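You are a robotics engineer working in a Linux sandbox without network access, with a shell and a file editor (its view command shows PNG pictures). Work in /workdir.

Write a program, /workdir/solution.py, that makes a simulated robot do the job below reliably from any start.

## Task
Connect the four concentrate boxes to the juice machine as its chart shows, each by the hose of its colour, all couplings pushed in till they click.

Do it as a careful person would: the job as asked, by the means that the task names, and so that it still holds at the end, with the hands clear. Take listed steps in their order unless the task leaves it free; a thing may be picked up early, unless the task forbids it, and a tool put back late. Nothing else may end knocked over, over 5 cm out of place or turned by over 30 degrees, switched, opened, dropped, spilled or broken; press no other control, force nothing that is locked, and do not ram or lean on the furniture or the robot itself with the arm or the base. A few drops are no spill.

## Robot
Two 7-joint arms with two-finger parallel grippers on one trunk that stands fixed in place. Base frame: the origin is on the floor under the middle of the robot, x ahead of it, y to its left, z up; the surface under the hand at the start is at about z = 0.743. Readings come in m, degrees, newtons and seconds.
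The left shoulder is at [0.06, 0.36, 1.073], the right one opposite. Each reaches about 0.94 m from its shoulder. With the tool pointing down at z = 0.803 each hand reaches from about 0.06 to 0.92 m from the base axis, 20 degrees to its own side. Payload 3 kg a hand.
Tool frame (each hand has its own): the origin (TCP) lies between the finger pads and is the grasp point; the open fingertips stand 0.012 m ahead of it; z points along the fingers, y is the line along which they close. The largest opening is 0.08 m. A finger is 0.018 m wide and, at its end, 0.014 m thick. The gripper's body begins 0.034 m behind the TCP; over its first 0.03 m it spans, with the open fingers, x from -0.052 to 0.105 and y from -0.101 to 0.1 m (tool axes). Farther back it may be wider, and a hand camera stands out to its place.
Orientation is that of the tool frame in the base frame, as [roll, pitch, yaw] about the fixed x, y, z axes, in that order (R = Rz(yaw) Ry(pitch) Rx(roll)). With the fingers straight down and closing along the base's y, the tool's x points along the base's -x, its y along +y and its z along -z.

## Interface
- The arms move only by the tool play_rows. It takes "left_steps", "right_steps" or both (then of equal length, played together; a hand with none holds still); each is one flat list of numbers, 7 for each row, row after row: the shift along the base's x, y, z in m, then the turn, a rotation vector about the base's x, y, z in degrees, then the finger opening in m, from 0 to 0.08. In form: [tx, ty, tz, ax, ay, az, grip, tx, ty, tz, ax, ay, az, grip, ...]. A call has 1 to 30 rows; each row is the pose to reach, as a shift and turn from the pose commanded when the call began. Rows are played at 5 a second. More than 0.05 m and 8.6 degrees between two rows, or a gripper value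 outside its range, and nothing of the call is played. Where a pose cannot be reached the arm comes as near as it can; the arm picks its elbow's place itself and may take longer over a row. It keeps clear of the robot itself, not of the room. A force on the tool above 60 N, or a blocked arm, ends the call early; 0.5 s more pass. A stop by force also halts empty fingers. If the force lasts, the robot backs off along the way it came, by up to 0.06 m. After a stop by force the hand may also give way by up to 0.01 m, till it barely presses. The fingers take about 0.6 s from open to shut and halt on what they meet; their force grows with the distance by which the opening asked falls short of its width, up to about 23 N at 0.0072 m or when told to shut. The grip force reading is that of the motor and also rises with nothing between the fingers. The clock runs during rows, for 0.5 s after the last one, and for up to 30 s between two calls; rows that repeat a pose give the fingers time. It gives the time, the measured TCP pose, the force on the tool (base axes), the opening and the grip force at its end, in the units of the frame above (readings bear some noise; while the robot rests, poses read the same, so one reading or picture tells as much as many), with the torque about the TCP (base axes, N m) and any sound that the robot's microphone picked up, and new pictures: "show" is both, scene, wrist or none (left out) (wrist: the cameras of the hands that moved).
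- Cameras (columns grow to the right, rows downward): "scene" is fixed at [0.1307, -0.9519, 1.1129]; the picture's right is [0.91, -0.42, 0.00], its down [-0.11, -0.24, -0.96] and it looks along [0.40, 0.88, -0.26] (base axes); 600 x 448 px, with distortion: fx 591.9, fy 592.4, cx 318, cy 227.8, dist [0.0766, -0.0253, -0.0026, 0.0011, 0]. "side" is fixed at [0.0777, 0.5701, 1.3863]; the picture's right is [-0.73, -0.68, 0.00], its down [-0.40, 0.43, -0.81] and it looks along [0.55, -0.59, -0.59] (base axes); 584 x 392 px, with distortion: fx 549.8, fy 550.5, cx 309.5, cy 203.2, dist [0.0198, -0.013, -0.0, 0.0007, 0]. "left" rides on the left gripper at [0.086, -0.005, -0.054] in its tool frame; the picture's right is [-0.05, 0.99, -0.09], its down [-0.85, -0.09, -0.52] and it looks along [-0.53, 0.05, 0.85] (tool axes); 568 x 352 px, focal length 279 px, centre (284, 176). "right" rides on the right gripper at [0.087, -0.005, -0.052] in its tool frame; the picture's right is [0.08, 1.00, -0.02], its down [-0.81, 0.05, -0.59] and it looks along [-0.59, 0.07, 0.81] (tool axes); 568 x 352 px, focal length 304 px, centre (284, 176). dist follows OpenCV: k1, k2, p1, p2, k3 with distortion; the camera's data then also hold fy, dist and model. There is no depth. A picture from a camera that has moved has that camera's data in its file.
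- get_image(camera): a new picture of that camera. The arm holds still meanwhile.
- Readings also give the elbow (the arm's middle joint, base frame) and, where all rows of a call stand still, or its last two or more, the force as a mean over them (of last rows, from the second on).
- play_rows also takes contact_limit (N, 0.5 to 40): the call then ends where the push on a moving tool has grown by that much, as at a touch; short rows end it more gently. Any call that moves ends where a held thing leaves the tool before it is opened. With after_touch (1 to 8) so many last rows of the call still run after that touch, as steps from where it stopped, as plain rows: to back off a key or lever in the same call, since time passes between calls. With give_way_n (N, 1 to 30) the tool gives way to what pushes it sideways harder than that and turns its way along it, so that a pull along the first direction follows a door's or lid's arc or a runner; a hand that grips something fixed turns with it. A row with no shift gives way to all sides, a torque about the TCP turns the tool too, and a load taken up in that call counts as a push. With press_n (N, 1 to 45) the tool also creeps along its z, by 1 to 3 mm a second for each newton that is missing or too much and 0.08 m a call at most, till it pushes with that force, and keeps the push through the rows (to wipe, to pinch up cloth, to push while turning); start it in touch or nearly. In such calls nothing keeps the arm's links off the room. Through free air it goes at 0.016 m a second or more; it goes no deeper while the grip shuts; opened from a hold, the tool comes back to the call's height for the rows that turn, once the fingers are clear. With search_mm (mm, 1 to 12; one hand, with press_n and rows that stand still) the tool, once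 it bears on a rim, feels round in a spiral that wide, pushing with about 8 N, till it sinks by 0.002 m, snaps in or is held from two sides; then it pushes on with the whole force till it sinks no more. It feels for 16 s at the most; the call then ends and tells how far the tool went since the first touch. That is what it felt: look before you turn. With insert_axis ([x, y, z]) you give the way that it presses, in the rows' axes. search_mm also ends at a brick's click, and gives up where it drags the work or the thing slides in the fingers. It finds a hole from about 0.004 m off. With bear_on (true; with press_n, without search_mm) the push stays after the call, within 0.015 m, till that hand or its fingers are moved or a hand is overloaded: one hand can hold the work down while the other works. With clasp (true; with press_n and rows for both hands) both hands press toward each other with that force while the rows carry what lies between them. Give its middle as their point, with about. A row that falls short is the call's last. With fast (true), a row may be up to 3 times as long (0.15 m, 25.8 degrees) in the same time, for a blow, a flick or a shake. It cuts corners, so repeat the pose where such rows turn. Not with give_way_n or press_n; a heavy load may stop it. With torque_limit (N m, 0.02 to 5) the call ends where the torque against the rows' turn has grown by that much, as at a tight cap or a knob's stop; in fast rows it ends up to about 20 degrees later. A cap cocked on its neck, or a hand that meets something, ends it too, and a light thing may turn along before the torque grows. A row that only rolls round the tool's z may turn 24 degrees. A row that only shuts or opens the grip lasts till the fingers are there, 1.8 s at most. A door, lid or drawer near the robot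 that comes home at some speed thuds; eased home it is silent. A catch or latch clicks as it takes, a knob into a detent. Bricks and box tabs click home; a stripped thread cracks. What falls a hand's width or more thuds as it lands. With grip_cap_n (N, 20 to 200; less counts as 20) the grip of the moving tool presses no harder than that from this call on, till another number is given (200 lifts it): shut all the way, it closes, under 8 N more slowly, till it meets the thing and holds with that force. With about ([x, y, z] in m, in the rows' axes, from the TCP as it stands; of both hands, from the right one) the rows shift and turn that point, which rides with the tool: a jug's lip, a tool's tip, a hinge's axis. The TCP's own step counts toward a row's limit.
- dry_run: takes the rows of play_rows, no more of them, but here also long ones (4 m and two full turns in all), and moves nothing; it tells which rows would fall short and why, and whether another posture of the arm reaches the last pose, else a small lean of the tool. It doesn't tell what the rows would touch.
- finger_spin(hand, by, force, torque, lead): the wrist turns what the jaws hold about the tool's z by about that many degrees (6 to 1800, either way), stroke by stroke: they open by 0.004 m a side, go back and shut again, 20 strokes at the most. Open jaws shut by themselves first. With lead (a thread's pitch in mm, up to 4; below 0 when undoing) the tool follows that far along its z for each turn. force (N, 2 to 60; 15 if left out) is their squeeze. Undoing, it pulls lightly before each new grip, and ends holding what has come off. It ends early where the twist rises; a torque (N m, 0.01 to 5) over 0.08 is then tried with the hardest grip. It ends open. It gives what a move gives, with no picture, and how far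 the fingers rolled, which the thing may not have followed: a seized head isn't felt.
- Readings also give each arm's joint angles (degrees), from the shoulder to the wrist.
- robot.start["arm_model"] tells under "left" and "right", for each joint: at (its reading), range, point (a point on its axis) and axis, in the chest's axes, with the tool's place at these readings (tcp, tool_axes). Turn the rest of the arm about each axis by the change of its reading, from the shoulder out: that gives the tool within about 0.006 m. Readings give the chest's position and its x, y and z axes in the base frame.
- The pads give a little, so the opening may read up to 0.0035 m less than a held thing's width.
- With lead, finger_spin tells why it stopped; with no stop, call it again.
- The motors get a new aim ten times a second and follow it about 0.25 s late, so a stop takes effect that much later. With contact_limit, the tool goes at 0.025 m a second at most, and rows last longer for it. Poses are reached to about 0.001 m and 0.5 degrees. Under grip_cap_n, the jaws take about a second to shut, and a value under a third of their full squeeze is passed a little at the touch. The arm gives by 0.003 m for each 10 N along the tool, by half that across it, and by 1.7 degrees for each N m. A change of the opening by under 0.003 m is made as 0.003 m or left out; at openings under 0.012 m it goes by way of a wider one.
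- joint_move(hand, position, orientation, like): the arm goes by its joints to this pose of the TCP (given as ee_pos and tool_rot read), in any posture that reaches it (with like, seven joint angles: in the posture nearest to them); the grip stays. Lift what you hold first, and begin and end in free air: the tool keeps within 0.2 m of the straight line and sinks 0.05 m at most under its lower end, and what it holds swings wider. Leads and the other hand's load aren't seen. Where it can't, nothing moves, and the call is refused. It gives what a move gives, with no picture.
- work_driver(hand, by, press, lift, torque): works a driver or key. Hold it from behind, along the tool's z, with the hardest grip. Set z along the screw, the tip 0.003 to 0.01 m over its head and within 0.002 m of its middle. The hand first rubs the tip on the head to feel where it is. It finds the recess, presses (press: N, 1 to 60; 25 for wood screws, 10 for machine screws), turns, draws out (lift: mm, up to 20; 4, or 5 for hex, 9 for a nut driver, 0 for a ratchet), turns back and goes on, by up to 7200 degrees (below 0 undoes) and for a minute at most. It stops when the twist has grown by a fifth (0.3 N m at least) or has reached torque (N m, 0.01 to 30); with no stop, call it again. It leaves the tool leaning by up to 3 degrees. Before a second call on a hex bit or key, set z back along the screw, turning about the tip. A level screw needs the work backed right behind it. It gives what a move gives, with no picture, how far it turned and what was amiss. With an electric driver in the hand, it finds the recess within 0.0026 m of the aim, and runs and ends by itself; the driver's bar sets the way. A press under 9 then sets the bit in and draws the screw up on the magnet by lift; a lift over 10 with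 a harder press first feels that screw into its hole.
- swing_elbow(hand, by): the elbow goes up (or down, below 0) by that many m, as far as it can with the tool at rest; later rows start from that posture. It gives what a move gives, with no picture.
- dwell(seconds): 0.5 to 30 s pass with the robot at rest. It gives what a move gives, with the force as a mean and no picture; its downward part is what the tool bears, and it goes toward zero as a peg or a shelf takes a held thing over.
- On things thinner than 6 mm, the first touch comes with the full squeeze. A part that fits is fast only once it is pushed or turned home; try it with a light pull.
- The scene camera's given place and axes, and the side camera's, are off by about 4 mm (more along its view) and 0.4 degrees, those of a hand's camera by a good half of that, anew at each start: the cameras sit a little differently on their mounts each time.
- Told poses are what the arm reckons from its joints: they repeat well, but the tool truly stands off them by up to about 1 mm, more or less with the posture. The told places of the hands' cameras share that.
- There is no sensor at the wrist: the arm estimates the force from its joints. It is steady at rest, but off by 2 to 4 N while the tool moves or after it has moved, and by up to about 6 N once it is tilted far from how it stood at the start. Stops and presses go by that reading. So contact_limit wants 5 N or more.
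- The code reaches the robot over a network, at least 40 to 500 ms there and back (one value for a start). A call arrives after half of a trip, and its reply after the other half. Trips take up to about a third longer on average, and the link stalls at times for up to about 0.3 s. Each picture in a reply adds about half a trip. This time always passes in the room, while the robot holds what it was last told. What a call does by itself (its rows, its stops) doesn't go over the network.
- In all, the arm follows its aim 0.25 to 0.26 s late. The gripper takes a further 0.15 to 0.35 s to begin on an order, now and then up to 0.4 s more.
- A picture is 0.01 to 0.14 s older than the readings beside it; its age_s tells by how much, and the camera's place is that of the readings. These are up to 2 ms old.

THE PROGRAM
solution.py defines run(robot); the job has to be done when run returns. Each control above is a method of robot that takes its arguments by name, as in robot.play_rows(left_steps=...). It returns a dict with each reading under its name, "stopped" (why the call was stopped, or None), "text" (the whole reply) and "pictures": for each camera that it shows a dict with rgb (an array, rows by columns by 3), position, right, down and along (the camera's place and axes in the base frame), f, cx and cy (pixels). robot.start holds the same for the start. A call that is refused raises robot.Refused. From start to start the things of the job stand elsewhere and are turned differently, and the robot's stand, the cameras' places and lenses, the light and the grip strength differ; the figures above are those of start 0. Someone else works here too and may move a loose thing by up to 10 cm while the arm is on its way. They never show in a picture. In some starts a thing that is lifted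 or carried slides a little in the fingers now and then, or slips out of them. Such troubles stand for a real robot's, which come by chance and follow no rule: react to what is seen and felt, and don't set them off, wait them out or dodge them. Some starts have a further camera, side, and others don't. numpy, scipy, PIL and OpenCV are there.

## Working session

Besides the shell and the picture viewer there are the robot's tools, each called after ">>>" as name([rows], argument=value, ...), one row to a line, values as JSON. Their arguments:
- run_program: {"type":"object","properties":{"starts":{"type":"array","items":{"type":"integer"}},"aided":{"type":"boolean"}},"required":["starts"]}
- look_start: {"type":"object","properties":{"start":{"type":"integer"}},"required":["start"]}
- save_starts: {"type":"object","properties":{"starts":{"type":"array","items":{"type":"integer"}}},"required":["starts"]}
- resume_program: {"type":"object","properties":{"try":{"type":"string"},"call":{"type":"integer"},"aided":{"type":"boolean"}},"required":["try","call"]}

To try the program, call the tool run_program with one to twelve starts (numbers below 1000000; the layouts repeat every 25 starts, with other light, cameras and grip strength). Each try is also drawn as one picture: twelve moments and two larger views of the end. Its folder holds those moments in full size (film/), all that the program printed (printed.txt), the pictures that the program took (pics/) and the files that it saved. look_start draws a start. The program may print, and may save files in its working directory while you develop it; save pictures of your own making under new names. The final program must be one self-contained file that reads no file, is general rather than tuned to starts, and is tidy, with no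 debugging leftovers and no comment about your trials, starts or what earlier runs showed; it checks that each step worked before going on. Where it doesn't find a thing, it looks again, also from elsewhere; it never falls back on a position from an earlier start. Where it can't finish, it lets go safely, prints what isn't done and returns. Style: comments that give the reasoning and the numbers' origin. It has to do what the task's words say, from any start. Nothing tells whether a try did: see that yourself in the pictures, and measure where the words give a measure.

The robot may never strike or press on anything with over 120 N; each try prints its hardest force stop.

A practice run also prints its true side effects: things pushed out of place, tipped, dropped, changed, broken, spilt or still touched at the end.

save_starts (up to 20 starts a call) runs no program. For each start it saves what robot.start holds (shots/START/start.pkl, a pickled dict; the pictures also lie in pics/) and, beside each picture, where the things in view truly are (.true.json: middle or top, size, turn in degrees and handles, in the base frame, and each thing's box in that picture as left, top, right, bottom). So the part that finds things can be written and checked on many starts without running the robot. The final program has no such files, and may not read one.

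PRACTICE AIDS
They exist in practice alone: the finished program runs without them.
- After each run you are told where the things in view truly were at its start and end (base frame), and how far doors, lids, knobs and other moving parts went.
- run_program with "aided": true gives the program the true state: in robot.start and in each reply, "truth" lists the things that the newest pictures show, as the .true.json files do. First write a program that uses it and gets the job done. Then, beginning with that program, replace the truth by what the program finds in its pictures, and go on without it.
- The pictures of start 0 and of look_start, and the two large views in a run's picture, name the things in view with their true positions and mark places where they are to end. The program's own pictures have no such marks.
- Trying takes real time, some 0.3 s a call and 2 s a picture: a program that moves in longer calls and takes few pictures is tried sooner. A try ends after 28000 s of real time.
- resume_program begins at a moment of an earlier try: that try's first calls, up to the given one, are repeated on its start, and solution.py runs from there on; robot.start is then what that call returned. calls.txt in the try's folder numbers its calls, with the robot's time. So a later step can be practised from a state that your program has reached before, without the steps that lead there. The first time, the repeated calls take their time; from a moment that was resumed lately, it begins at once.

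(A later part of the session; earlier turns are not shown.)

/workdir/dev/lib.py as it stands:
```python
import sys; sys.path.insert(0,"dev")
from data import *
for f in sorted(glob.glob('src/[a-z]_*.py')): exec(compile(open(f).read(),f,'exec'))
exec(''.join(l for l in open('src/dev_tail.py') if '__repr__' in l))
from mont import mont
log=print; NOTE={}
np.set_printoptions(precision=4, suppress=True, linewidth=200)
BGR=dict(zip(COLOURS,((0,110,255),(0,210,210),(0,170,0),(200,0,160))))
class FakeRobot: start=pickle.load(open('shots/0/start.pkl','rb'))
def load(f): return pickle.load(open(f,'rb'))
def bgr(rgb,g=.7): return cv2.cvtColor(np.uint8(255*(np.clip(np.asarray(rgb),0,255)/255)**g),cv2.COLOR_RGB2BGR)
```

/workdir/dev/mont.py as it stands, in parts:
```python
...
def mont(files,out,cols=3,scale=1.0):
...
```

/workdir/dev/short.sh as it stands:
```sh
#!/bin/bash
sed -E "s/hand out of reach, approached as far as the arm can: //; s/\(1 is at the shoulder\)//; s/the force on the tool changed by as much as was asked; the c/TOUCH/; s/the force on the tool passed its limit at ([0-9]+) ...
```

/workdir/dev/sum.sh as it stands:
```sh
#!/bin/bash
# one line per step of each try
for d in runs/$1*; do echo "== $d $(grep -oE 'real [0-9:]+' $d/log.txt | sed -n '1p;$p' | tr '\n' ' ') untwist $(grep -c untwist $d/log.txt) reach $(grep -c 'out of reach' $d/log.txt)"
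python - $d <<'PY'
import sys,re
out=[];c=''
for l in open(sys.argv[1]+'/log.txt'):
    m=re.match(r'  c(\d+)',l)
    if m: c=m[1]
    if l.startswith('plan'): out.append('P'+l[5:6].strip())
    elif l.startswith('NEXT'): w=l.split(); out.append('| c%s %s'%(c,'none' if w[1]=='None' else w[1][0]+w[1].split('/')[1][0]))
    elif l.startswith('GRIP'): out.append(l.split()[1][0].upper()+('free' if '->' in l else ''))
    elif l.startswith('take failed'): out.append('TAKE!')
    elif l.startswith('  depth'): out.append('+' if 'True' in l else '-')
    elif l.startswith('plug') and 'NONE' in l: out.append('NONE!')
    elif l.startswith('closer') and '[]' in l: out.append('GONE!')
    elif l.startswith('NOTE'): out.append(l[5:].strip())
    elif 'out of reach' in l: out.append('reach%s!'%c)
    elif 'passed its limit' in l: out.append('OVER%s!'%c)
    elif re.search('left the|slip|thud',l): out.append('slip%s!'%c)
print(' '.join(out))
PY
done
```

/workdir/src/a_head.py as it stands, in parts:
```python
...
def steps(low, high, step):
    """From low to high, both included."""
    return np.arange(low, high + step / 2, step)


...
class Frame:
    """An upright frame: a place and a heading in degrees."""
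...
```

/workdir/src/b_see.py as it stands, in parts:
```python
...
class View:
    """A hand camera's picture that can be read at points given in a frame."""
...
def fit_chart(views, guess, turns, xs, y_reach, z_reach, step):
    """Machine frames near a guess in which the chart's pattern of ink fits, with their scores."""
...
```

>>> run_program(starts=[404,406,408,413,416,419,424,401,405,410,415,412], aided=true)

```text
start 404: the program ran to its end; ended at 1059 s after 313 calls; force stops 0; side effects: none; picture: runs/025_start404/film.png
truly, at the start (base frame, m): orange hose middle [0.544, 0.113, 0.746]; orange coupling middle [0.493, 0.393, 0.75], turned -171.0 degrees; orange coupling middle [0.559, -0.173, 0.75], turned 148.0 degrees; green hose middle [0.389, 0.02, 0.746]; green coupling middle [0.395, 0.292, 0.75], turned -149.0 degrees; green coupling middle [0.451, -0.225, 0.75], turned -134.0 degrees; purple hose middle [0.507, 0.015, 0.746]; purple coupling middle [0.478, 0.295, 0.75], turned -171.0 degrees; purple coupling middle [0.562, -0.257, 0.75], turned -154.0 degrees; yellow hose middle [0.587, 0.056, 0.746]; yellow coupling middle [0.549, 0.338, 0.75], turned -166.0 degrees; yellow coupling middle [0.668, -0.211, 0.75], turned -142.0 degrees; grape concentrate box middle [0.727, -0.109, 0.836], turned -104.0 degrees; apple concentrate box middle [0.705, 0.347, 0.836], turned -72.0 degrees; pineapple concentrate box middle [0.749, -0.283, 0.836], turned -118.0 degrees; orange concentrate box middle [0.641, 0.521, 0.836], turned -71.0 degrees
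truly, at the end (base frame, m): orange hose middle [0.517, 0.31, 0.772]; orange coupling middle [0.611, 0.515, 0.791], turned -1.0 degrees; orange coupling middle [0.652, 0.14, 0.791], turned -87.0 degrees; green hose middle [0.519, 0.171, 0.77]; green coupling middle [0.63, 0.35, 0.791], turned 92.0 degrees; green coupling middle [0.665, 0.024, 0.791], turned -83.0 degrees; purple hose middle [0.509, 0.014, 0.746]; purple coupling middle [0.469, 0.295, 0.75], turned -173.0 degrees; purple coupling middle [0.588, -0.253, 0.75], turned -151.0 degrees; yellow hose middle [0.58, -0.134, 0.767]; yellow coupling middle [0.658, 0.082, 0.791], turned 97.0 degrees; yellow coupling middle [0.705, -0.33, 0.791], turned 95.0 degrees
Not done: the purple hose isn't connected to the machine.
Not done: the purple hose isn't connected to the box.

start 406: the program ran to its end; ended at 2218 s after 603 calls; force stops 1, the hardest at 67 N; side effects: none; picture: runs/025_start406/film.png
truly, at the start (base frame, m): orange hose middle [0.613, -0.057, 0.749]; orange coupling middle [0.613, 0.229, 0.753], turned 172.0 degrees; orange coupling middle [0.613, -0.343, 0.753], turned 141.0 degrees; green hose middle [0.483, -0.097, 0.751]; green coupling middle [0.424, 0.175, 0.753], turned -13.0 degrees; green coupling middle [0.481, -0.382, 0.753], turned 158.0 degrees; purple hose middle [0.623, -0.136, 0.751]; purple coupling middle [0.69, 0.142, 0.753], turned 157.0 degrees; purple coupling middle [0.575, -0.418, 0.753], turned 2.0 degrees; yellow hose middle [0.494, 0.002, 0.75]; yellow coupling middle [0.51, 0.285, 0.753], turned -2.0 degrees; yellow coupling middle [0.518, -0.274, 0.754], turned -74.0 degrees; apple concentrate box middle [0.746, 0.27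, 0.839], turned -64.0 degrees; grape concentrate box middle [0.746, -0.248, 0.839], turned -99.0 degrees; orange concentrate box middle [0.753, 0.471, 0.839], turned -29.0 degrees; pineapple concentrate box middle [0.783, -0.461, 0.839], turned -122.0 degrees
truly, at the end (base frame, m): orange hose middle [0.567, 0.003, 0.75]; orange coupling middle [0.614, 0.285, 0.753], turned -98.0 degrees; orange coupling middle [0.56, -0.282, 0.754], turned -79.0 degrees; green hose middle [0.593, 0.088, 0.772]; green coupling middle [0.702, 0.294, 0.793], turned -47.0 degrees; green coupling middle [0.712, -0.09, 0.794], turned -92.0 degrees; purple hose middle [0.582, -0.084, 0.767]; purple coupling middle [0.711, 0.084, 0.794], turned 78.0 degrees; purple coupling middle [0.707, -0.248, 0.794], turned 168.0 degrees; yellow hose middle [0.632, -0.265, 0.785]; yellow coupling middle [0.712, -0.032, 0.794], turned 89.0 degrees; yellow coupling middle [0.715, -0.494, 0.794], turned -88.0 degrees; apple concentrate box middle [0.801, 0.299, 0.839], turned -87.0 degrees; orange concentrate box middle [0.804, 0.465, 0.839], turned -90.0 degrees
Not done: the orange hose isn't connected to the machine.
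Not done: the orange hose isn't connected to the box.
Not done: the green hose isn't connected to the box.

start 408: the program ran to its end; ended at 1448 s after 418 calls; force stops 0; side effects: none; picture: runs/025_start408/film.png
truly, at the start (base frame, m): orange hose middle [0.584, 0.081, 0.746]; orange coupling middle [0.547, 0.364, 0.749], turned 11.0 degrees; orange coupling middle [0.664, -0.192, 0.749], turned -167.0 degrees; green hose middle [0.417, -0.08, 0.745]; green coupling middle [0.491, 0.184, 0.749], turned -128.0 degrees; green coupling middle [0.469, -0.349, 0.749], turned -160.0 degrees; purple hose middle [0.579, -0.037, 0.746]; purple coupling middle [0.518, 0.228, 0.749], turned 65.0 degrees; purple coupling middle [0.675, -0.282, 0.749], turned -135.0 degrees; yellow hose middle [0.452, -0.016, 0.744]; yellow coupling middle [0.439, 0.267, 0.749], turned -171.0 degrees; yellow coupling middle [0.525, -0.282, 0.749], turned -159.0 degrees; apple concentrate box middle [0.767, 0.237, 0.835], turned -85.0 degrees; grape concentrate box middle [0.76, -0.205, 0.835], turned -81.0 degrees; orange concentrate box middle [0.726, 0.445, 0.835], turned -144.0 degrees; pineapple concentrate box middle [0.737, -0.433, 0.835], turned -165.0 degrees
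truly, at the end (base frame, m): orange hose middle [0.619, 0.175, 0.76]; orange coupling middle [0.7, 0.381, 0.79], turned 48.0 degrees; orange coupling middle [0.713, 0.051, 0.79], turned 111.0 degrees; green hose middle [0.583, 0.049, 0.765]; green coupling middle [0.682, 0.235, 0.79], turned -86.0 degrees; green coupling middle [0.718, -0.065, 0.79], turned 99.0 degrees; purple hose middle [0.612, -0.061, 0.762]; purple coupling middle [0.71, 0.109, 0.79], turned -83.0 degrees; purple coupling middle [0.718, -0.244, 0.789], turned -83.0 degrees; yellow hose middle [0.617, -0.215, 0.773]; yellow coupling middle [0.715, -0.007, 0.789], turned -40.0 degrees; yellow coupling middle [0.732, -0.417, 0.789], turned -117.0 degrees

start 413: the program ran to its end; ended at 22 s after 9 calls; force stops 0; side effects: none; picture: runs/025_start413/film.png
truly, at the start (base frame, m): orange hose middle [0.714, -0.037, 0.753]; orange coupling middle [0.636, 0.231, 0.757], turned -164.0 degrees; orange coupling middle [0.695, -0.315, 0.757], turned -10.0 degrees; green hose middle [0.542, -0.249, 0.754]; green coupling middle [0.508, 0.034, 0.757], turned -162.0 degrees; green coupling middle [0.577, -0.532, 0.757], turned 4.0 degrees; purple hose middle [0.646, -0.156, 0.753]; purple coupling middle [0.64, 0.12, 0.757], turned -166.0 degrees; purple coupling middle [0.599, -0.435, 0.757], turned 168.0 degrees; yellow hose middle [0.554, -0.114, 0.754]; yellow coupling middle [0.533, 0.171, 0.757], turned 2.0 degrees; yellow coupling middle [0.581, -0.397, 0.757], turned -143.0 degrees; grape concentrate box middle [0.829, -0.35, 0.843], turned -120.0 degrees; pineapple concentrate box middle [0.826, -0.527, 0.843], turned -78.0 degrees
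truly, at the end (base frame, m): orange hose middle [0.714, -0.037, 0.753]; orange coupling middle [0.636, 0.231, 0.757], turned -164.0 degrees; orange coupling middle [0.695, -0.315, 0.757], turned -10.0 degrees; green hose middle [0.542, -0.249, 0.754]; green coupling middle [0.508, 0.034, 0.757], turned -162.0 degrees; purple hose middle [0.646, -0.156, 0.753]; purple coupling middle [0.64, 0.12, 0.757], turned -166.0 degrees; purple coupling middle [0.599, -0.435, 0.757], turned 168.0 degrees; yellow hose middle [0.554, -0.114, 0.754]; yellow coupling middle [0.533, 0.171, 0.757], turned 2.0 degrees; yellow coupling middle [0.581, -0.397, 0.757], turned -143.0 degrees
Stopped: the machine's chart can't be read.
Not done: the orange hose isn't connected to the machine.
Not done: the orange hose isn't connected to the box.
Not done: the yellow hose isn't connected to the machine.
Not done: the yellow hose isn't connected to the box.
Not done: the green hose isn't connected to the machine.
Not done: the green hose isn't connected to the box.
Not done: the purple hose isn't connected to the machine.
Not done: the purple hose isn't connected to the box.

start 416: the program ran to its end; ended at 2290 s after 583 calls; force stops 0; side effects: none; picture: runs/025_start416/film.png
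truly, at the start (base frame, m): orange hose middle [0.673, -0.074, 0.753]; orange coupling middle [0.688, 0.212, 0.756], turned 166.0 degrees; orange coupling middle [0.672, -0.36, 0.756], turned -13.0 degrees; green hose middle [0.602, -0.255, 0.752]; green coupling middle [0.55, 0.026, 0.756], turned -79.0 degrees; green coupling middle [0.648, -0.538, 0.756], turned 159.0 degrees; purple hose middle [0.684, -0.18, 0.752]; purple coupling middle [0.782, 0.085, 0.756], turned 12.0 degrees; purple coupling middle [0.675, -0.456, 0.756], turned 179.0 degrees; yellow hose middle [0.564, -0.009, 0.752]; yellow coupling middle [0.673, 0.254, 0.756], turned 120.0 degrees; yellow coupling middle [0.484, -0.28, 0.756], turned 158.0 degrees; pineapple concentrate box middle [0.783, -0.525, 0.842], turned -139.0 degrees; grape concentrate box middle [0.8, -0.354, 0.842], turned -117.0 degrees; orange concentrate box middle [0.808, 0.321, 0.842], turned -55.0 degrees; apple concentrate box middle [0.875, 0.127, 0.842], turned -146.0 degrees
truly, at the end (base frame, m): orange hose middle [0.691, 0.103, 0.77]; orange coupling middle [0.817, 0.293, 0.797], turned 68.0 degrees; orange coupling middle [0.786, -0.095, 0.797], turned -99.0 degrees; green hose middle [0.588, -0.262, 0.752]; green coupling middle [0.561, 0.023, 0.756], turned 179.0 degrees; green coupling middle [0.653, -0.54, 0.756], turned -168.0 degrees; purple hose middle [0.647, -0.191, 0.759]; purple coupling middle [0.771, -0.004, 0.757], turned -92.0 degrees; purple coupling middle [0.764, -0.359, 0.797], turned -175.0 degrees; yellow hose middle [0.658, -0.38, 0.767]; yellow coupling middle [0.768, -0.14, 0.756], turned -52.0 degrees; yellow coupling middle [0.748, -0.58, 0.797], turned 125.0 degrees;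 grape concentrate box middle [0.855, -0.369, 0.842], turned -96.0 degrees; apple concentrate box middle [0.887, 0.119, 0.842], turned -150.0 degrees
Not done: the yellow hose isn't connected to the machine.
Not done: the green hose isn't connected to the machine.
Not done: the green hose isn't connected to the box.
Not done: the purple hose isn't connected to the machine.

start 419: the program ran to its end; ended at 1737 s after 476 calls; force stops 0; side effects: none; picture: runs/025_start419/film.png
truly, at the start (base frame, m): orange hose middle [0.673, 0.077, 0.752]; orange coupling middle [0.602, 0.349, 0.756], turned -165.0 degrees; orange coupling middle [0.668, -0.205, 0.756], turned 50.0 degrees; green hose middle [0.467, -0.013, 0.752]; green coupling middle [0.45, 0.272, 0.756], turned 130.0 degrees; green coupling middle [0.472, -0.299, 0.756], turned 147.0 degrees; purple hose middle [0.606, -0.091, 0.752]; purple coupling middle [0.643, 0.193, 0.756], turned 23.0 degrees; purple coupling middle [0.573, -0.375, 0.756], turned 153.0 degrees; yellow hose middle [0.574, -0.03, 0.752]; yellow coupling middle [0.591, 0.248, 0.756], turned 170.0 degrees; yellow coupling middle [0.499, -0.304, 0.756], turned 145.0 degrees; grape concentrate box middle [0.793, -0.34, 0.842], turned -94.0 degrees; apple concentrate box middle [0.789, 0.185, 0.842], turned -111.0 degrees; pineapple concentrate box middle [0.745, -0.507, 0.842], turned -124.0 degrees; orange concentrate box middle [0.824, 0.376, 0.842], turned -48.0 degrees
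truly, at the end (base frame, m): orange hose middle [0.619, 0.136, 0.77]; orange coupling middle [0.754, 0.305, 0.797], turned 63.0 degrees; orange coupling middle [0.732, -0.028, 0.797], turned 123.0 degrees; green hose middle [0.599, 0.023, 0.771]; green coupling middle [0.727, 0.182, 0.797], turned 78.0 degrees; green coupling middle [0.725, -0.144, 0.797], turned 47.0 degrees; purple hose middle [0.609, -0.147, 0.769]; purple coupling middle [0.735, 0.03, 0.797], turned 53.0 degrees; purple coupling middle [0.714, -0.335, 0.797], turned -84.0 degrees; yellow hose middle [0.627, -0.304, 0.774]; yellow coupling middle [0.728, -0.086, 0.797], turned -139.0 degrees; yellow coupling middle [0.7, -0.531, 0.797], turned -104.0 degrees

start 424: the program ran to its end; ended at 1605 s after 473 calls; force stops 1, the hardest at 60 N; side effects: none; picture: runs/025_start424/film.png
truly, at the start (base frame, m): orange hose middle [0.604, -0.027, 0.737]; orange coupling middle [0.601, 0.258, 0.741], turned 172.0 degrees; orange coupling middle [0.576, -0.312, 0.742], turned -101.0 degrees; green hose middle [0.43, -0.189, 0.737]; green coupling middle [0.376, 0.092, 0.741], turned 74.0 degrees; green coupling middle [0.462, -0.474, 0.741], turned 120.0 degrees; purple hose middle [0.551, -0.106, 0.737]; purple coupling middle [0.556, 0.172, 0.741], turned -20.0 degrees; purple coupling middle [0.64, -0.373, 0.741], turned -178.0 degrees; yellow hose middle [0.499, 0.033, 0.737]; yellow coupling middle [0.51, 0.319, 0.741], turned -14.0 degrees; yellow coupling middle [0.512, -0.253, 0.741], turned 176.0 degrees; apple concentrate box middle [0.727, 0.14, 0.827], turned -61.0 degrees; grape concentrate box middle [0.749, -0.337, 0.827], turned -98.0 degrees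; orange concentrate box middle [0.733, 0.342, 0.827], turned -133.0 degrees; pineapple concentrate box middle [0.761, -0.516, 0.827], turned -130.0 degrees
truly, at the end (base frame, m): orange hose middle [0.558, 0.125, 0.757]; orange coupling middle [0.679, 0.286, 0.782], turned -168.0 degrees; orange coupling middle [0.693, -0.037, 0.782], turned -87.0 degrees; green hose middle [0.588, -0.024, 0.752]; green coupling middle [0.684, 0.171, 0.782], turned 56.0 degrees; green coupling middle [0.698, -0.153, 0.782], turned -100.0 degrees; purple hose middle [0.582, -0.16, 0.751]; purple coupling middle [0.69, 0.021, 0.782], turned -102.0 degrees; purple coupling middle [0.707, -0.341, 0.782], turned 121.0 degrees; yellow hose middle [0.608, -0.315, 0.765]; yellow coupling middle [0.696, -0.095, 0.783], turned -125.0 degrees; yellow coupling middle [0.715, -0.522, 0.782], turned -92.0 degrees

start 401: the program ran to its end; ended at 1838 s after 509 calls; force stops 0; side effects: none; picture: runs/025_start401/film.png
truly, at the start (base frame, m): orange hose middle [0.635, -0.128, 0.739]; orange coupling middle [0.623, 0.158, 0.744], turned 165.0 degrees; orange coupling middle [0.627, -0.415, 0.744], turned 100.0 degrees; green hose middle [0.486, -0.181, 0.742]; green coupling middle [0.454, 0.101, 0.744], turned 175.0 degrees; green coupling middle [0.455, -0.462, 0.744], turned -20.0 degrees; purple hose middle [0.641, -0.124, 0.742]; purple coupling middle [0.547, 0.132, 0.744], turned 7.0 degrees; purple coupling middle [0.589, -0.385, 0.744], turned -125.0 degrees; yellow hose middle [0.524, -0.068, 0.739]; yellow coupling middle [0.521, 0.214, 0.744], turned 147.0 degrees; yellow coupling middle [0.456, -0.343, 0.744], turned 136.0 degrees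; grape concentrate box middle [0.751, -0.346, 0.83], turned -96.0 degrees; pineapple concentrate box middle [0.72, -0.512, 0.83], turned -57.0 degrees; apple concentrate box middle [0.773, 0.094, 0.83], turned -80.0 degrees; orange concentrate box middle [0.785, 0.311, 0.83], turned -55.0 degrees
truly, at the end (base frame, m): orange hose middle [0.516, -0.042, 0.754]; orange coupling middle [0.383, -0.216, 0.744], turned 177.0 degrees; orange coupling middle [0.644, -0.118, 0.744], turned -28.0 degrees; green hose middle [0.604, -0.037, 0.758]; green coupling middle [0.73, 0.134, 0.784], turned 91.0 degrees; green coupling middle [0.702, -0.2, 0.785], turned 85.0 degrees; purple hose middle [0.623, -0.227, 0.76]; purple coupling middle [0.718, -0.027, 0.784], turned 85.0 degrees; purple coupling middle [0.658, -0.36, 0.785], turned 94.0 degrees; yellow hose middle [0.607, -0.246, 0.755]; yellow coupling middle [0.707, -0.142, 0.784], turned 67.0 degrees; yellow coupling middle [0.677, -0.462, 0.784], turned 86.0 degrees; grape concentrate box middle [0.75, -0.35, 0.83], turned -83.0 degrees
Not done: the orange hose isn't connected to the machine.
Not done: the orange hose isn't connected to the box.

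start 405: the program ran to its end; ended at 1065 s after 298 calls; force stops 0; side effects: none; picture: runs/025_start405/film.png
truly, at the start (base frame, m): orange hose middle [0.644, 0.0, 0.75]; orange coupling middle [0.65, 0.286, 0.755], turned 24.0 degrees; orange coupling middle [0.681, -0.281, 0.755], turned 132.0 degrees; green hose middle [0.456, -0.091, 0.75]; green coupling middle [0.495, 0.177, 0.755], turned -159.0 degrees; green coupling middle [0.484, -0.341, 0.755], turned -140.0 degrees; purple hose middle [0.558, -0.219, 0.75]; purple coupling middle [0.547, 0.067, 0.755], turned 137.0 degrees; purple coupling middle [0.568, -0.505, 0.755], turned 152.0 degrees; yellow hose middle [0.596, -0.113, 0.75]; yellow coupling middle [0.569, 0.172, 0.755], turned 8.0 degrees; yellow coupling middle [0.628, -0.397, 0.755], turned -180.0 degrees; grape concentrate box middle [0.78, -0.359, 0.841], turned -90.0 degrees; apple concentrate box middle [0.752, 0.106, 0.841], turned -97.0 degrees; pineapple concentrate box middle [0.741, -0.541, 0.841], turned -41.0 degrees; orange concentrate box middle [0.791, 0.267, 0.841], turned -66.0 degrees
truly, at the end (base frame, m): orange hose middle [0.628, 0.105, 0.768]; orange coupling middle [0.745, 0.293, 0.796], turned 82.0 degrees; orange coupling middle [0.734, -0.088, 0.796], turned -94.0 degrees; green hose middle [0.597, -0.048, 0.769]; green coupling middle [0.72, 0.116, 0.795], turned -33.0 degrees; green coupling middle [0.73, -0.204, 0.796], turned -91.0 degrees; purple hose middle [0.604, -0.198, 0.77]; purple coupling middle [0.735, -0.03, 0.796], turned -91.0 degrees; purple coupling middle [0.727, -0.358, 0.795], turned -101.0 degrees; yellow hose middle [0.641, -0.369, 0.775];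 yellow coupling middle [0.732, -0.146, 0.796], turned 88.0 degrees; yellow coupling middle [0.721, -0.594, 0.796], turned -93.0 degrees

start 410: the program ran to its end; ended at 1517 s after 408 calls; force stops 0; side effects: none; picture: runs/025_start410/film.png
truly, at the start (base frame, m): orange hose middle [0.609, 0.102, 0.74]; orange coupling middle [0.632, 0.384, 0.744], turned -19.0 degrees; orange coupling middle [0.619, -0.184, 0.744], turned -10.0 degrees; green hose middle [0.459, -0.04, 0.741]; green coupling middle [0.423, 0.242, 0.744], turned 169.0 degrees; green coupling middle [0.513, -0.318, 0.744], turned -169.0 degrees; purple hose middle [0.558, 0.09, 0.74]; purple coupling middle [0.527, 0.364, 0.744], turned -170.0 degrees; purple coupling middle [0.534, -0.193, 0.744], turned 177.0 degrees; yellow hose middle [0.453, 0.053, 0.742]; yellow coupling middle [0.468, 0.338, 0.744], turned 143.0 degrees; yellow coupling middle [0.454, -0.229, 0.745], turned -47.0 degrees; grape concentrate box middle [0.765, -0.178, 0.83], turned -71.0 degrees; pineapple concentrate box middle [0.705, -0.342, 0.83], turned -72.0 degrees; apple concentrate box middle [0.724, 0.262, 0.83], turned -88.0 degrees; orange concentrate box middle [0.738, 0.445, 0.83], turned -98.0 degrees
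truly, at the end (base frame, m): orange hose middle [0.552, 0.264, 0.762]; orange coupling middle [0.648, 0.453, 0.785], turned 84.0 degrees; orange coupling middle [0.678, 0.077, 0.785], turned 93.0 degrees; green hose middle [0.537, 0.106, 0.763]; green coupling middle [0.645, 0.26, 0.785], turned 92.0 degrees; green coupling middle [0.686, -0.039, 0.785], turned 94.0 degrees; purple hose middle [0.54, -0.018, 0.756]; purple coupling middle [0.674, 0.135, 0.785], turned 40.0 degrees; purple coupling middle [0.669, -0.158, 0.785], turned -100.0 degrees; yellow hose middle [0.578, -0.179, 0.764]; yellow coupling middle [0.682, 0.019, 0.785], turned -86.0 degrees; yellow coupling middle [0.707, -0.355, 0.785], turned -96.0 degrees

start 415: the program ran to its end; ended at 1601 s after 455 calls; force stops 0; side effects: ju pineapple hose is still touched; picture: runs/025_start415/film.png
truly, at the start (base frame, m): orange hose middle [0.681, -0.03, 0.756]; orange coupling middle [0.667, 0.255, 0.759], turned 167.0 degrees; orange coupling middle [0.735, -0.311, 0.759], turned 21.0 degrees; green hose middle [0.487, 0.024, 0.754]; green coupling middle [0.482, 0.304, 0.759], turned -7.0 degrees; green coupling middle [0.587, -0.236, 0.759], turned -162.0 degrees; purple hose middle [0.618, -0.12, 0.754]; purple coupling middle [0.575, 0.16, 0.759], turned 14.0 degrees; purple coupling middle [0.725, -0.383, 0.759], turned 82.0 degrees; yellow hose middle [0.678, -0.096, 0.756]; yellow coupling middle [0.749, 0.167, 0.759], turned -173.0 degrees; yellow coupling middle [0.609, -0.36, 0.759], turned -4.0 degrees; grape concentrate box middle [0.853, -0.245, 0.845], turned -77.0 degrees; apple concentrate box middle [0.842, 0.225, 0.845], turned -69.0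 degrees; orange concentrate box middle [0.832, 0.367, 0.845], turned -76.0 degrees; pineapple concentrate box middle [0.876, -0.472, 0.845], turned -112.0 degrees
truly, at the end (base frame, m): orange hose middle [0.649, 0.162, 0.774]; orange coupling middle [0.754, 0.365, 0.799], turned 84.0 degrees; orange coupling middle [0.776, 0.001, 0.8], turned -68.0 degrees; green hose middle [0.645, 0.031, 0.772]; green coupling middle [0.758, 0.218, 0.799], turned 90.0 degrees; green coupling middle [0.783, -0.115, 0.8], turned -99.0 degrees; purple hose middle [0.649, -0.119, 0.772]; purple coupling middle [0.772, 0.059, 0.799], turned 16.0 degrees; purple coupling middle [0.773, -0.267, 0.799], turned -81.0 degrees; yellow hose middle [0.469, 0.252, 1.149]; yellow coupling middle [0.436, 0.259, 0.979], turned 38.0 degrees; yellow coupling middle [0.558, 0.205, 1.024], turned -85.0 degrees
Not done: the yellow hose isn't connected to the machine.
Not done: the yellow hose isn't connected to the box.

start 412: the program ran to its end; ended at 1563 s after 435 calls; force stops 0; side effects: none; picture: runs/025_start412/film.png
truly, at the start (base frame, m): orange hose middle [0.584, 0.022, 0.742]; orange coupling middle [0.589, 0.301, 0.746], turned -175.0 degrees; orange coupling middle [0.534, -0.257, 0.746], turned 12.0 degrees; green hose middle [0.423, -0.135, 0.743]; green coupling middle [0.455, 0.14, 0.747], turned -83.0 degrees; green coupling middle [0.373, -0.409, 0.746], turned -175.0 degrees; purple hose middle [0.647, -0.151, 0.742]; purple coupling middle [0.661, 0.122, 0.746], turned -174.0 degrees; purple coupling middle [0.542, -0.413, 0.746], turned 122.0 degrees; yellow hose middle [0.484, -0.051, 0.746]; yellow coupling middle [0.489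, 0.226, 0.746], turned -173.0 degrees; yellow coupling middle [0.6, -0.291, 0.753], turned -26.0 degrees; apple concentrate box middle [0.766, 0.183, 0.832], turned -88.0 degrees; orange concentrate box middle [0.753, 0.357, 0.832], turned -108.0 degrees; grape concentrate box middle [0.726, -0.343, 0.832], turned -92.0 degrees; pineapple concentrate box middle [0.678, -0.489, 0.832], turned -78.0 degrees
truly, at the end (base frame, m): orange hose middle [0.594, 0.171, 0.758]; orange coupling middle [0.725, 0.355, 0.787], turned 50.0 degrees; orange coupling middle [0.692, -0.021, 0.787], turned 86.0 degrees; green hose middle [0.598, -0.015, 0.786]; green coupling middle [0.711, 0.184, 0.787], turned 86.0 degrees; green coupling middle [0.683, -0.136, 0.787], turned -115.0 degrees; purple hose middle [0.57, -0.145, 0.76]; purple coupling middle [0.697, 0.037, 0.787], turned 44.0 degrees; purple coupling middle [0.666, -0.346, 0.787], turned -178.0 degrees; yellow hose middle [0.565, -0.26, 0.775]; yellow coupling middle [0.688, -0.079, 0.787], turned 7.0 degrees; yellow coupling middle [0.655, -0.479, 0.787], turned -97.0 degrees
```

```bash
cd /workdir && dev/sum.sh 025; cut -c1-200 runs/025_start413/log.txt | grep -v '^  c'
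```

```text
== runs/025_start401 real 13:41:07 real 14:32:34  untwist 5 reach 8
Po Py Pg Po | c60 yb Rfree | c76 yb R + | c95 ym Lfree | c109 ym R + | c127 om Rfree | c141 pb Rfree | c157 pb Rfree | c173 ob reach174! reach174! Rfree | c189 pb R - + hooked hooked | c213 pm Lfree | c227 pm R + | c245 gb R - + hooked hooked reach266! reach267! | c270 gm Rfree | c284 gm L - - regrip NONE! | c315 gm Rfree | c330 gm Rfree | c344 ob Rfree | c360 gm Rfree | c375 ob Rfree | c391 ob reach392! reach392! Lfree | c407 gm Rfree | c421 gm Rfree | c435 gm L + reach449! reach450! | c453 om Rfree | c467 om R - - regrip NONE! | c498 om Lfree
== runs/025_start404 real 13:40:30 real 14:02:24  untwist 3 reach 2
Po Py Pp | c47 yb reach48! reach48! Lfree | c63 yb R + | c82 ym Rfree | c96 ym R - + | c114 ob Lfree | c130 ob Lfree | c146 ob L - + | c167 om Rfree | c182 om Rfree TAKE! Pg Pp | c210 om Rfree | c224 om L + | c242 gb Lfree | c258 gb L + | c278 gm L + | c295 none | c301 none | c307 none | c313 none
== runs/025_start405 real 13:40:30 real 14:01:24  untwist 2 reach 0
Po Py Pg Pp Py | c75 ob Lfree | c91 ob L - + | c111 om Lfree | c125 om L - + | c143 yb R - + hooked | c165 ym Rfree | c179 ym R + | c197 pb R - + | c217 pm Lfree | c231 pm R + | c248 gb R + | c267 gm Rfree | c281 gm R +
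== runs/025_start406 real 13:40:30 real 14:23:39  untwist 6 reach 6
Po Pp Po Pp Po Pp Po Py Pg Py Pg Pg Pg | c139 gb Lfree | c155 pb R - - + hooked hooked | c180 pm Lfree | c195 pm Rfree | c209 pm R - + | c227 ob Lfree | c243 ob Lfree | c260 ob Lfree | c277 ob Lfree | c293 gb L - - NONE! | c321 gb L - - NONE! Pg | c357 gb reach358! reach358! Rfree | c374 yb Rfree | c390 yb R - OVER404! - regrip NONE! | c423 yb Rfree | c439 yb R + | c457 ym R - + | c476 gm L + | c493 gb reach494! reach494! | c501 gb reach502! reach502! Rfree | c518 gb | c526 gb Lfree | c544 om Lfree | c558 gb Pg | c577 gb Lfree TAKE! | c593 gb Lfree TAKE!
== runs/025_start408 real 13:41:41 real 14:13:49  untwist 1 reach 0
Po Py Po Py Po Pp | c78 pb Rfree | c94 ob L - + | c115 om R - + | c133 pb R - - + hooked | c155 pm Rfree | c169 pm R + | c187 yb R - + | c207 ym Lfree | c221 ym Lfree | c235 ym R - + | c254 gb Rfree | c270 gb Lfree | c287 gb Lfree | c303 gb Rfree | c319 gm Rfree | c333 gm R + | c350 gb Lfree | c366 gb Lfree | c383 gb Rfree | c399 gb L - +
== runs/025_start410 real 13:41:04 real 14:17:21  untwist 3 reach 2
Pg Pp Py Pp Py Py | c73 ob Lfree | c89 ob Lfree | c105 ob L - + | c125 om Lfree TAKE! | c139 om Rfree | c154 om L - - + | c174 pb L - - + hooked hooked | c199 pm Lfree | c214 pm R - + | c233 gb Lfree | c249 yb reach250! reach250! Lfree | c265 yb R - - + | c286 ym R - - + | c305 gb Rfree | c321 gb R - - NONE! Pg | c357 gb L - + | c376 gm Rfree | c390 gm L +
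== runs/025_start412 real 13:41:46 real 14:17:35  untwist 2 reach 0
Pg Py Po Pp Py | c58 pb Rfree | c74 pb R - - + | c95 pm Rfree | c109 pm Rfree TAKE! | c123 pm Rfree | c137 pm R - - + | c156 ob Lfree | c172 ob L - + | c192 om Lfree | c206 om L - + | c226 yb R - - + | c247 ym Lfree | c261 ym Rfree | c275 ym R - - + | c294 gb Rfree | c310 gm Rfree | c324 gm R - + | c342 none | c348 gb Lfree | c365 gb Rfree | c381 gb Rfree TAKE! | c397 gb Rfree | c413 gb L - - +
== runs/025_start413 real 13:40:30 real 13:41:07  untwist 0 reach 0

== runs/025_start415 real 13:41:04 real 14:14:51  untwist 8 reach 0
Po Pp Pg Py | c51 yb R TAKE! | c67 yb R TAKE! | c83 yb R TAKE! | c99 yb R TAKE! | c115 ob Lfree TAKE! | c131 ob L + | c150 om Rfree | c164 om R - - regrip NONE! | c194 om Lfree | c208 om Rfree | c222 pb Rfree | c239 pb R + hooked hooked hooked | c264 pm Lfree | c278 pm R + | c295 gb L + | c315 gm Lfree | c329 gm Lfree | c343 gm R + | c359 om Lfree | c374 om Lfree | c388 om R + | c406 ym Rfree | c420 ym Lfree | c435 ym Lfree | c449 none | c455 none
== runs/025_start416 real 13:41:41 real 14:28:58  untwist 6 reach 2
Po Py Po Py Pg Pp Pg Pg Pg Pg Pg Pg Pg Pg | c146 ob Lfree | c162 pb Rfree | c178 pb R - + | c198 pm Rfree | c212 pm Rfree TAKE! | c226 pm Rfree TAKE! | c241 pm Lfree | c255 yb Rfree | c271 ob Lfree | c287 ob L - + | c306 om Rfree | c320 om L - - + reach336! reach337! | c340 yb R - + | c360 ym Rfree | c375 ym R TAKE! | c388 ym R TAKE! | c401 ym R TAKE! | c414 ym R TAKE! | c427 ym R TAKE! | c440 ym R TAKE! | c453 ym R TAKE! | c466 pm Lfree | c480 pm R - - - - regrip NONE! | c513 pm Lfree | c527 pm L - - regrip NONE! | c557 ym R - - - - regrip NONE!
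== runs/025_start419 real 13:41:06 real 14:15:30  untwist 6 reach 0
Pg Py Po Py Po | c71 gb Lfree | c87 ob Lfree | c103 ob L - + | c123 om Lfree | c137 om L - + | c155 pb Rfree | c172 pb R - - NONE! Pg Pg | c217 pb R - - NONE! | c245 pb R - - NONE! | c273 yb Rfree | c289 yb Rfree | c305 yb R + | c324 ym Rfree | c338 ym Rfree | c352 ym R + | c369 gb Lfree | c385 gb L + | c404 gm L + | c422 pm Rfree | c436 pm R - + | c455 pb R - - +
== runs/025_start424 real 13:41:43 real 14:14:37  untwist 2 reach 0
Po Py Po Py Pg Pp | c79 gb R OVER92! + | c98 gm L + | c115 pb Rfree | c131 ob Lfree TAKE! | c146 ob Rfree | c162 ob Lfree TAKE! | c177 ob Lfree TAKE! | c193 pb R + hooked hooked | c216 pm Rfree | c230 pm Rfree | c244 pm R - - regrip + | c270 yb Rfree | c286 yb R + hooked hooked hooked | c311 ym Lfree | c325 ym R + | c343 om Lfree | c357 om R + | c373 ob Rfree TAKE! | c389 ob Rfree TAKE! | c405 ob Rfree TAKE! | c421 ob Lfree | c438 ob Lfree | c454 ob L +
offset -0.0017499999999999955 0.5374485
offset -0.0007499999999999946 0.6597933
machine None
offset -0.0014999999999999953 0.6818803
offset -0.0007499999999999946 0.6459547
machine None
offset -0.0014999999999999953 0.7186896
offset -0.0004999999999999944 0.6587651
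machine None
```

```bash
cd /workdir && cat dev/pv.py dev/seg.sh dev/top.py; cat > dev/t17.py <<'EOF'
from lib import *
d=sys.argv[1]; fs=sorted(glob.glob(d+'/p*.pkl'))[:6]; P=[load(f) for f in fs]
mont([bgr(p['pic']['rgb'],1) for p in P[:2]],'view/a.png',2,1)
for k in (0,2,4):
    views=[View(p['pic'],Frame(np.zeros(3))) for p in P[k:k+2]]
    ahead = Frame(np.array([0.78, 0.0, 0.743]))
    r=sorted(fit_chart(views, ahead, steps(-30, 30, 6), steps(-0.24, 0.24, 0.012), 0.6, 0.03, 0.005),key=lambda f:-f[0]); print(r[:1])
    if r: print(max(fit_chart(views, r[0][1], steps(-5, 5, 0.5), steps(-0.012, 0.012, 0.002), 0.012, 0.009, 0.0015),key=lambda f:f[0],default=None))
EOF
python dev/t17.py runs/025_start413
```

```text
# python dev/pv.py RUNDIR cols scale n1 n2 ... : montage of the program's pictures, turned upright
from lib import *
ims=[]
for n in sys.argv[4:]:
    d=sys.argv[1]
    if ':' in n: d,n=n.split(':'); d=sys.argv[1].split('_')[0]+'_start'+d
    f=glob.glob('runs/%s/p%03d_*.pkl'%(d,int(n)))[0]; im=np.ascontiguousarray(bgr(load(f)['pic']['rgb'],.85)[::-1,::-1])
    cv2.putText(im,f[5:-4],(3,14),0,.5,(0,255,255),1); ims.append(im)
mont(ims,'view/a.png',int(sys.argv[2]),float(sys.argv[3]))
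#!/bin/bash
# log lines of a try from one call to another
awk -v a=$2 -v b=$3 '{ if (match($1,/^c[0-9]+$/)) c=substr($1,2)+0; if (c>=a && c<=b) print }' runs/$1/log.txt | sed -E 's/ real [0-9:]+ picture//; s/ t[0-9]+\.[0-9] / /; s/([ [-])0\./\1./g' | dev/short.sh ${4:-200}
# python dev/top.py RUNDIR first last [cols] : rectified overviews before each step, with the grips
from lib import *
import re,os
d='runs/'+sys.argv[1]; L=open(d+'/log.txt').read().split('\n'); pics=[]; st=[]
for l in L:
    m=re.search(r'picture (p\d+_\w+)',l)
    if m: pics.append(m[1])
    if l.startswith('NEXT'): st.append([pics[-2:],l])
    if l.startswith('GRIP'): st[-1][1]=' '.join(st[-1][1].split()[:2])+l[4:]
st.append([pics[-2:],'NEXT end'])
S=float(os.environ.get('S',.0028)); ims=[]
xs,ys=-steps(-.03,.42,S),-steps(-.6,.6,S); G=grid(xs,ys,.008); px=lambda x,y:(int((.6-y)/S),int((.03-x)/S))
for n,(ps,l) in list(enumerate(st))[int(sys.argv[2]):int(sys.argv[3])+1]:
    P=[load(f'{d}/{p}.pkl') for p in ps]; fr=Frame(*P[0]['note']['machine']); V=[View(p['pic'],fr,p['note']['casts'][q[5:]]) for p,q in zip(P,ps)]
    im=np.ascontiguousarray(bgr(np.where((G[...,1]>0)[...,None],V[0].read(G),V[1].read(G)),.85))
    q=[tuple(map(float,m)) for m in re.findall(r'\((\S+) (\S+) \S+ h',l)]
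    if q: cv2.circle(im,px(*q[0]),6,(0,0,255),1)
    if len(q)>1: cv2.arrowedLine(im,px(*q[0]),px(*q[1]),(0,0,255),1)
    cv2.putText(im,'%d %s'%(n,' '.join(l.split()[1:3])),(3,im.shape[0]-4),0,.42,(0,255,255),1); ims.append(im)
mont(ims,'view/a.png',int(sys.argv[4]) if len(sys.argv)>4 else 3,1)
[(np.float32(0.5475371), Frame(origin=array([ 0.804, -0.125,  0.748]), heading=np.float64(0.0)))]
(np.float32(0.5575875), Frame(origin=array([ 0.802 , -0.1265,  0.748 ]), heading=np.float64(0.0)))
[(np.float32(0.56102777), Frame(origin=array([ 0.804, -0.125,  0.748]), heading=np.float64(0.0)))]
(np.float32(0.5679901), Frame(origin=array([ 0.802 , -0.1265,  0.7495]), heading=np.float64(0.0)))
[(np.float32(0.5804343), Frame(origin=array([ 0.804, -0.125,  0.748]), heading=np.float64(0.0)))]
(np.float32(0.59109086), Frame(origin=array([ 0.802 , -0.1265,  0.7495]), heading=np.float64(0.0)))
```

View /workdir/view/a.png

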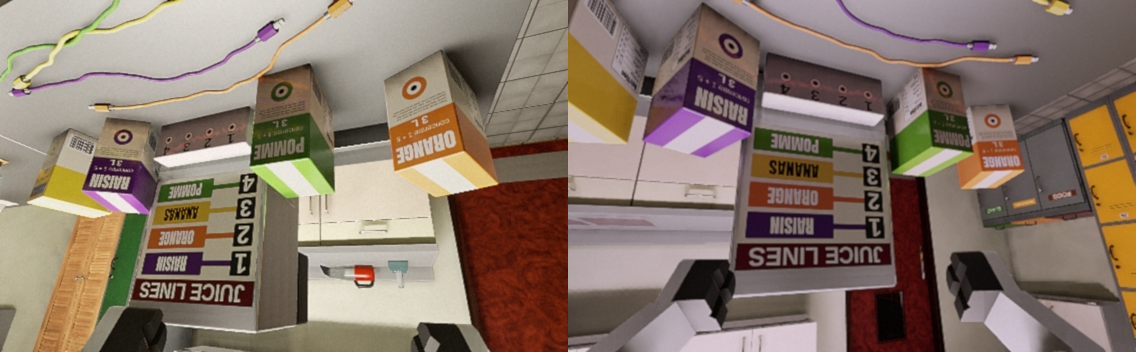

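```bash
cd /workdir && grep -E 'couplings purple' runs/025_start404/log.txt | sort | uniq -c | head; python dev/pv.py 025_start404 2 1 3 4; python - <<'EOF'
import pickle
p=pickle.load(open('/workdir/runs/025_start404/p006_right.pkl','rb')); print(p['note']['casts'])
EOF
```

```text
      1 couplings purple ['0.80 -0.174 0.196 90']
      1 couplings purple ['0.83 -0.164 0.194 90']
      3 couplings purple ['0.84 -0.166 0.196 90']
      1 couplings purple ['0.86 -0.116 -0.354 -60', '0.83 -0.164 0.194 90']
      1 couplings purple ['0.86 -0.116 -0.354 -60', '0.85 -0.164 0.196 90']
      1 couplings purple ['0.86 -0.164 0.196 90']
      1 couplings purple ['0.86 -0.166 0.196 90']
      1 couplings purple ['0.88 -0.164 0.196 90']
      1 couplings purple ['0.89 -0.146 -0.354 -75', '0.84 -0.166 0.194 90']
      7 couplings purple []
{'left': array([1.0367693 , 0.99656475, 0.96664727], dtype=float32), 'right': array([1.0390437, 0.980955 , 0.9799922], dtype=float32)}
```

View /workdir/view/a.png

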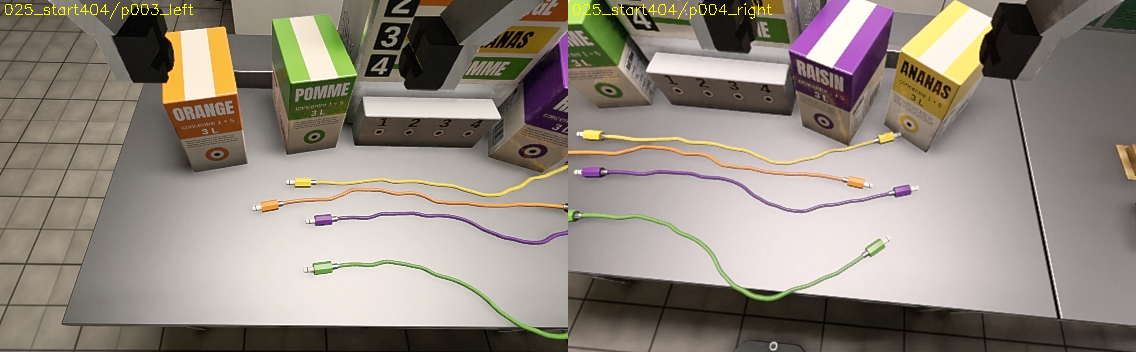

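```bash
cd /workdir && S=.0021 python dev/top.py 025_start404 2 13 3; python - <<'EOF'
from PIL import Image
im=Image.open('/workdir/view/a.png'); w,h=im.size; print(w,h)
W,H=w//3,h//4
o=Image.new('RGB',(2*W,2*H))
for k,i in enumerate((0,2,7,11)): o.paste(im.crop((i%3*W,i//3*H,i%3*W+W,i//3*H+H)),(k%2*W,k//2*H))
o.save('/workdir/view/a.png')
EOF
```

```text
1716 860
```

View /workdir/view/a.png

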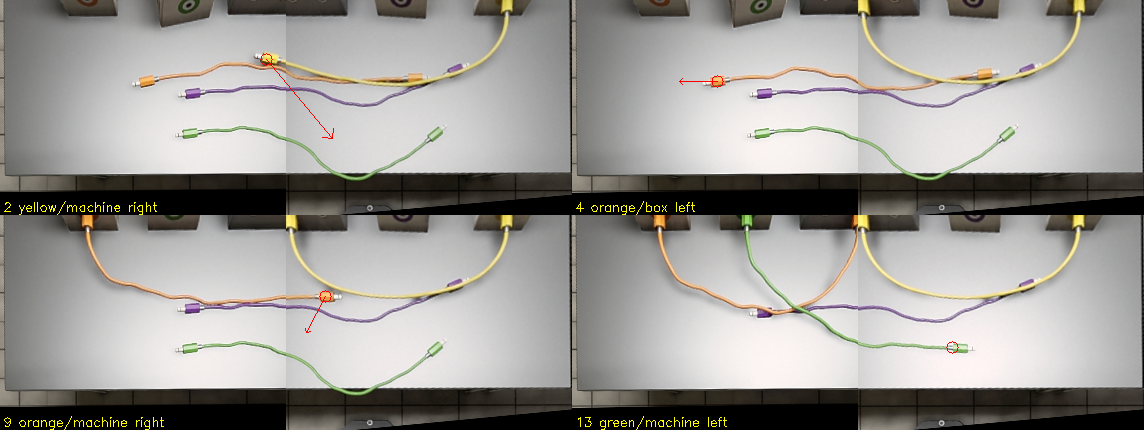

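```bash
cd /workdir && S=.0031 python dev/top.py 025_start401 2 25 3; dev/seg.sh 025_start401 284 308 170 | grep -v hold
```

```text
 c284 p060_right
 filled .70 .83 1.00 1.00 1.00
couplings orange ['0.81 -.036 .046 30','0.63 -.148 -.098 -90']
couplings green ['0.82 -.256 -.208 -135']
NEXT green/machine left (-.243 -.195 .0155 h-135 t30)
 c285 l [-.222 -.1749 .2507] -135 -0 -0 F [-.3,2.0,.0] g .0801 J 14 -11 71 -78 
 c285 r [-.2787 -.4635 .4652] -0 0 -0 F [.9,.4,-1.1] g .0801 J -34 -21 85 -3 
 c286 p061_left
closer green/machine ['0.91 -.254 -.211 -132']
GRIP left (-.242 -.198 .0155 h-132 t30)
 c287 l [-.2213 -.1754 .2502] -132 0 0 F [-1.1,.2,2.5] g .0335 J 14 -11 70 -75 
 c287 r [-.2787 -.4636 .4653] -0 -0 0 F [.6,-.7,-.8] g .0801 J -34 -20 85 -3 
 c288 l [-.2425 -.1984 .0404] -132 30 0 F [.6,2.8,1.5] g .0335 J 30 2 48 -92 {cl11} 
 c289 l [-.2418 -.1974 .0155] -132 30 0 F [-1.3,.9,3.9] g .0335 J 30 2 46 -93 {cl7} 
 c290 l [-.2419 -.1974 .0158] -132 30 0 F [-1.1,.5,3.7] g .0169 J 30 2 46 -93 
 c291 l [-.1359 -.107 .0994] -31 0 -0 F [-1.0,-.1,.8] g .0169 J -4 4 57 9 {cl11} 
 c292 l [-.0655 -.0865 .0711] -0 30 -0 F [-.7,2.0,.7] g .0169 J -26 1 24 49 {cl11} 
 c293 l [-.0633 -.0869 .0569] -0 30 -0 F [-1.5,2.7,2.4] g .0169 J -26 1 24 50 {cl11} 
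 c294 l [-.0428 -.0884 .0574] 0 30 -0 F [-2.6,3.1,.2] g .0169 J -25 1 27 49 {cl7} TOUCH 
 c295 l [-.0424 -.089 .0553] -1 29 2 F [-32.5,6.8,-2.4] g .0169 J -25 1 30 48 {pr30,gw2} 
 depth [ .0066 -.002 -.0012] False slack .0000
 c296 l [-.0404 -.0893 .0572] 1 31 1 F [-42.7,6.1,-4.9] g .0169 J -26 1 28 50 {pr42,gw2} 
 depth [ .0086 -.0023 .0007] False slack .0000
 c297 p062_left
NOTE regrip
 c298 l [-.0405 -.0845 .0607] 1 32 0 F [-17.0,-.9,-2.2] g .0169 J -27 0 25 51 MISS .012 
 c299 l [-.0405 -.0845 .0609] 1 32 0 F [-1.5,.7,.2] g .026 J -27 0 25 51 
 c300 l [-.0519 -.0844 .0589] 1 31 -0 F [-.8,1.7,1.3] g .026 J -26 1 25 50 MISS .008 
 c301 l [-.0521 -.0846 .0587] 1 30 -0 F [-1.6,1.8,1.5] g .0 J -26 1 25 50 
 c302 l [-.0521 -.0846 .0587] 1 30 -0 F [-1.6,1.9,1.5] g .0 J -26 1 25 50 
 c303 l [-.0521 -.0845 .059 ] 1 30 -0 F [-2.1,2.5,1.4] g .026 J -26 1 25 50 
 c304 l [-.0476 -.0885 .0572] 1 30 0 F [-1.6,1.3,.8] g .026 J -25 1 27 49 
 c305 l [-.0474 -.0884 .0577] 1 30 0 F [-1.7,1.1,.9] g .0 J -25 1 26 49 
 c306 p063_left
 c307 l [-.0764 -.0885 .0578] 1 30 -0 F [1.3,1.3,.9] g .0 J -26 0 23 51 
plug green/machine NONE
 c308 l [-.0764 -.0885 .0576] 1 30 0 F [1.2,1.3,.8] g .0341 J -26 0 23 51 
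```

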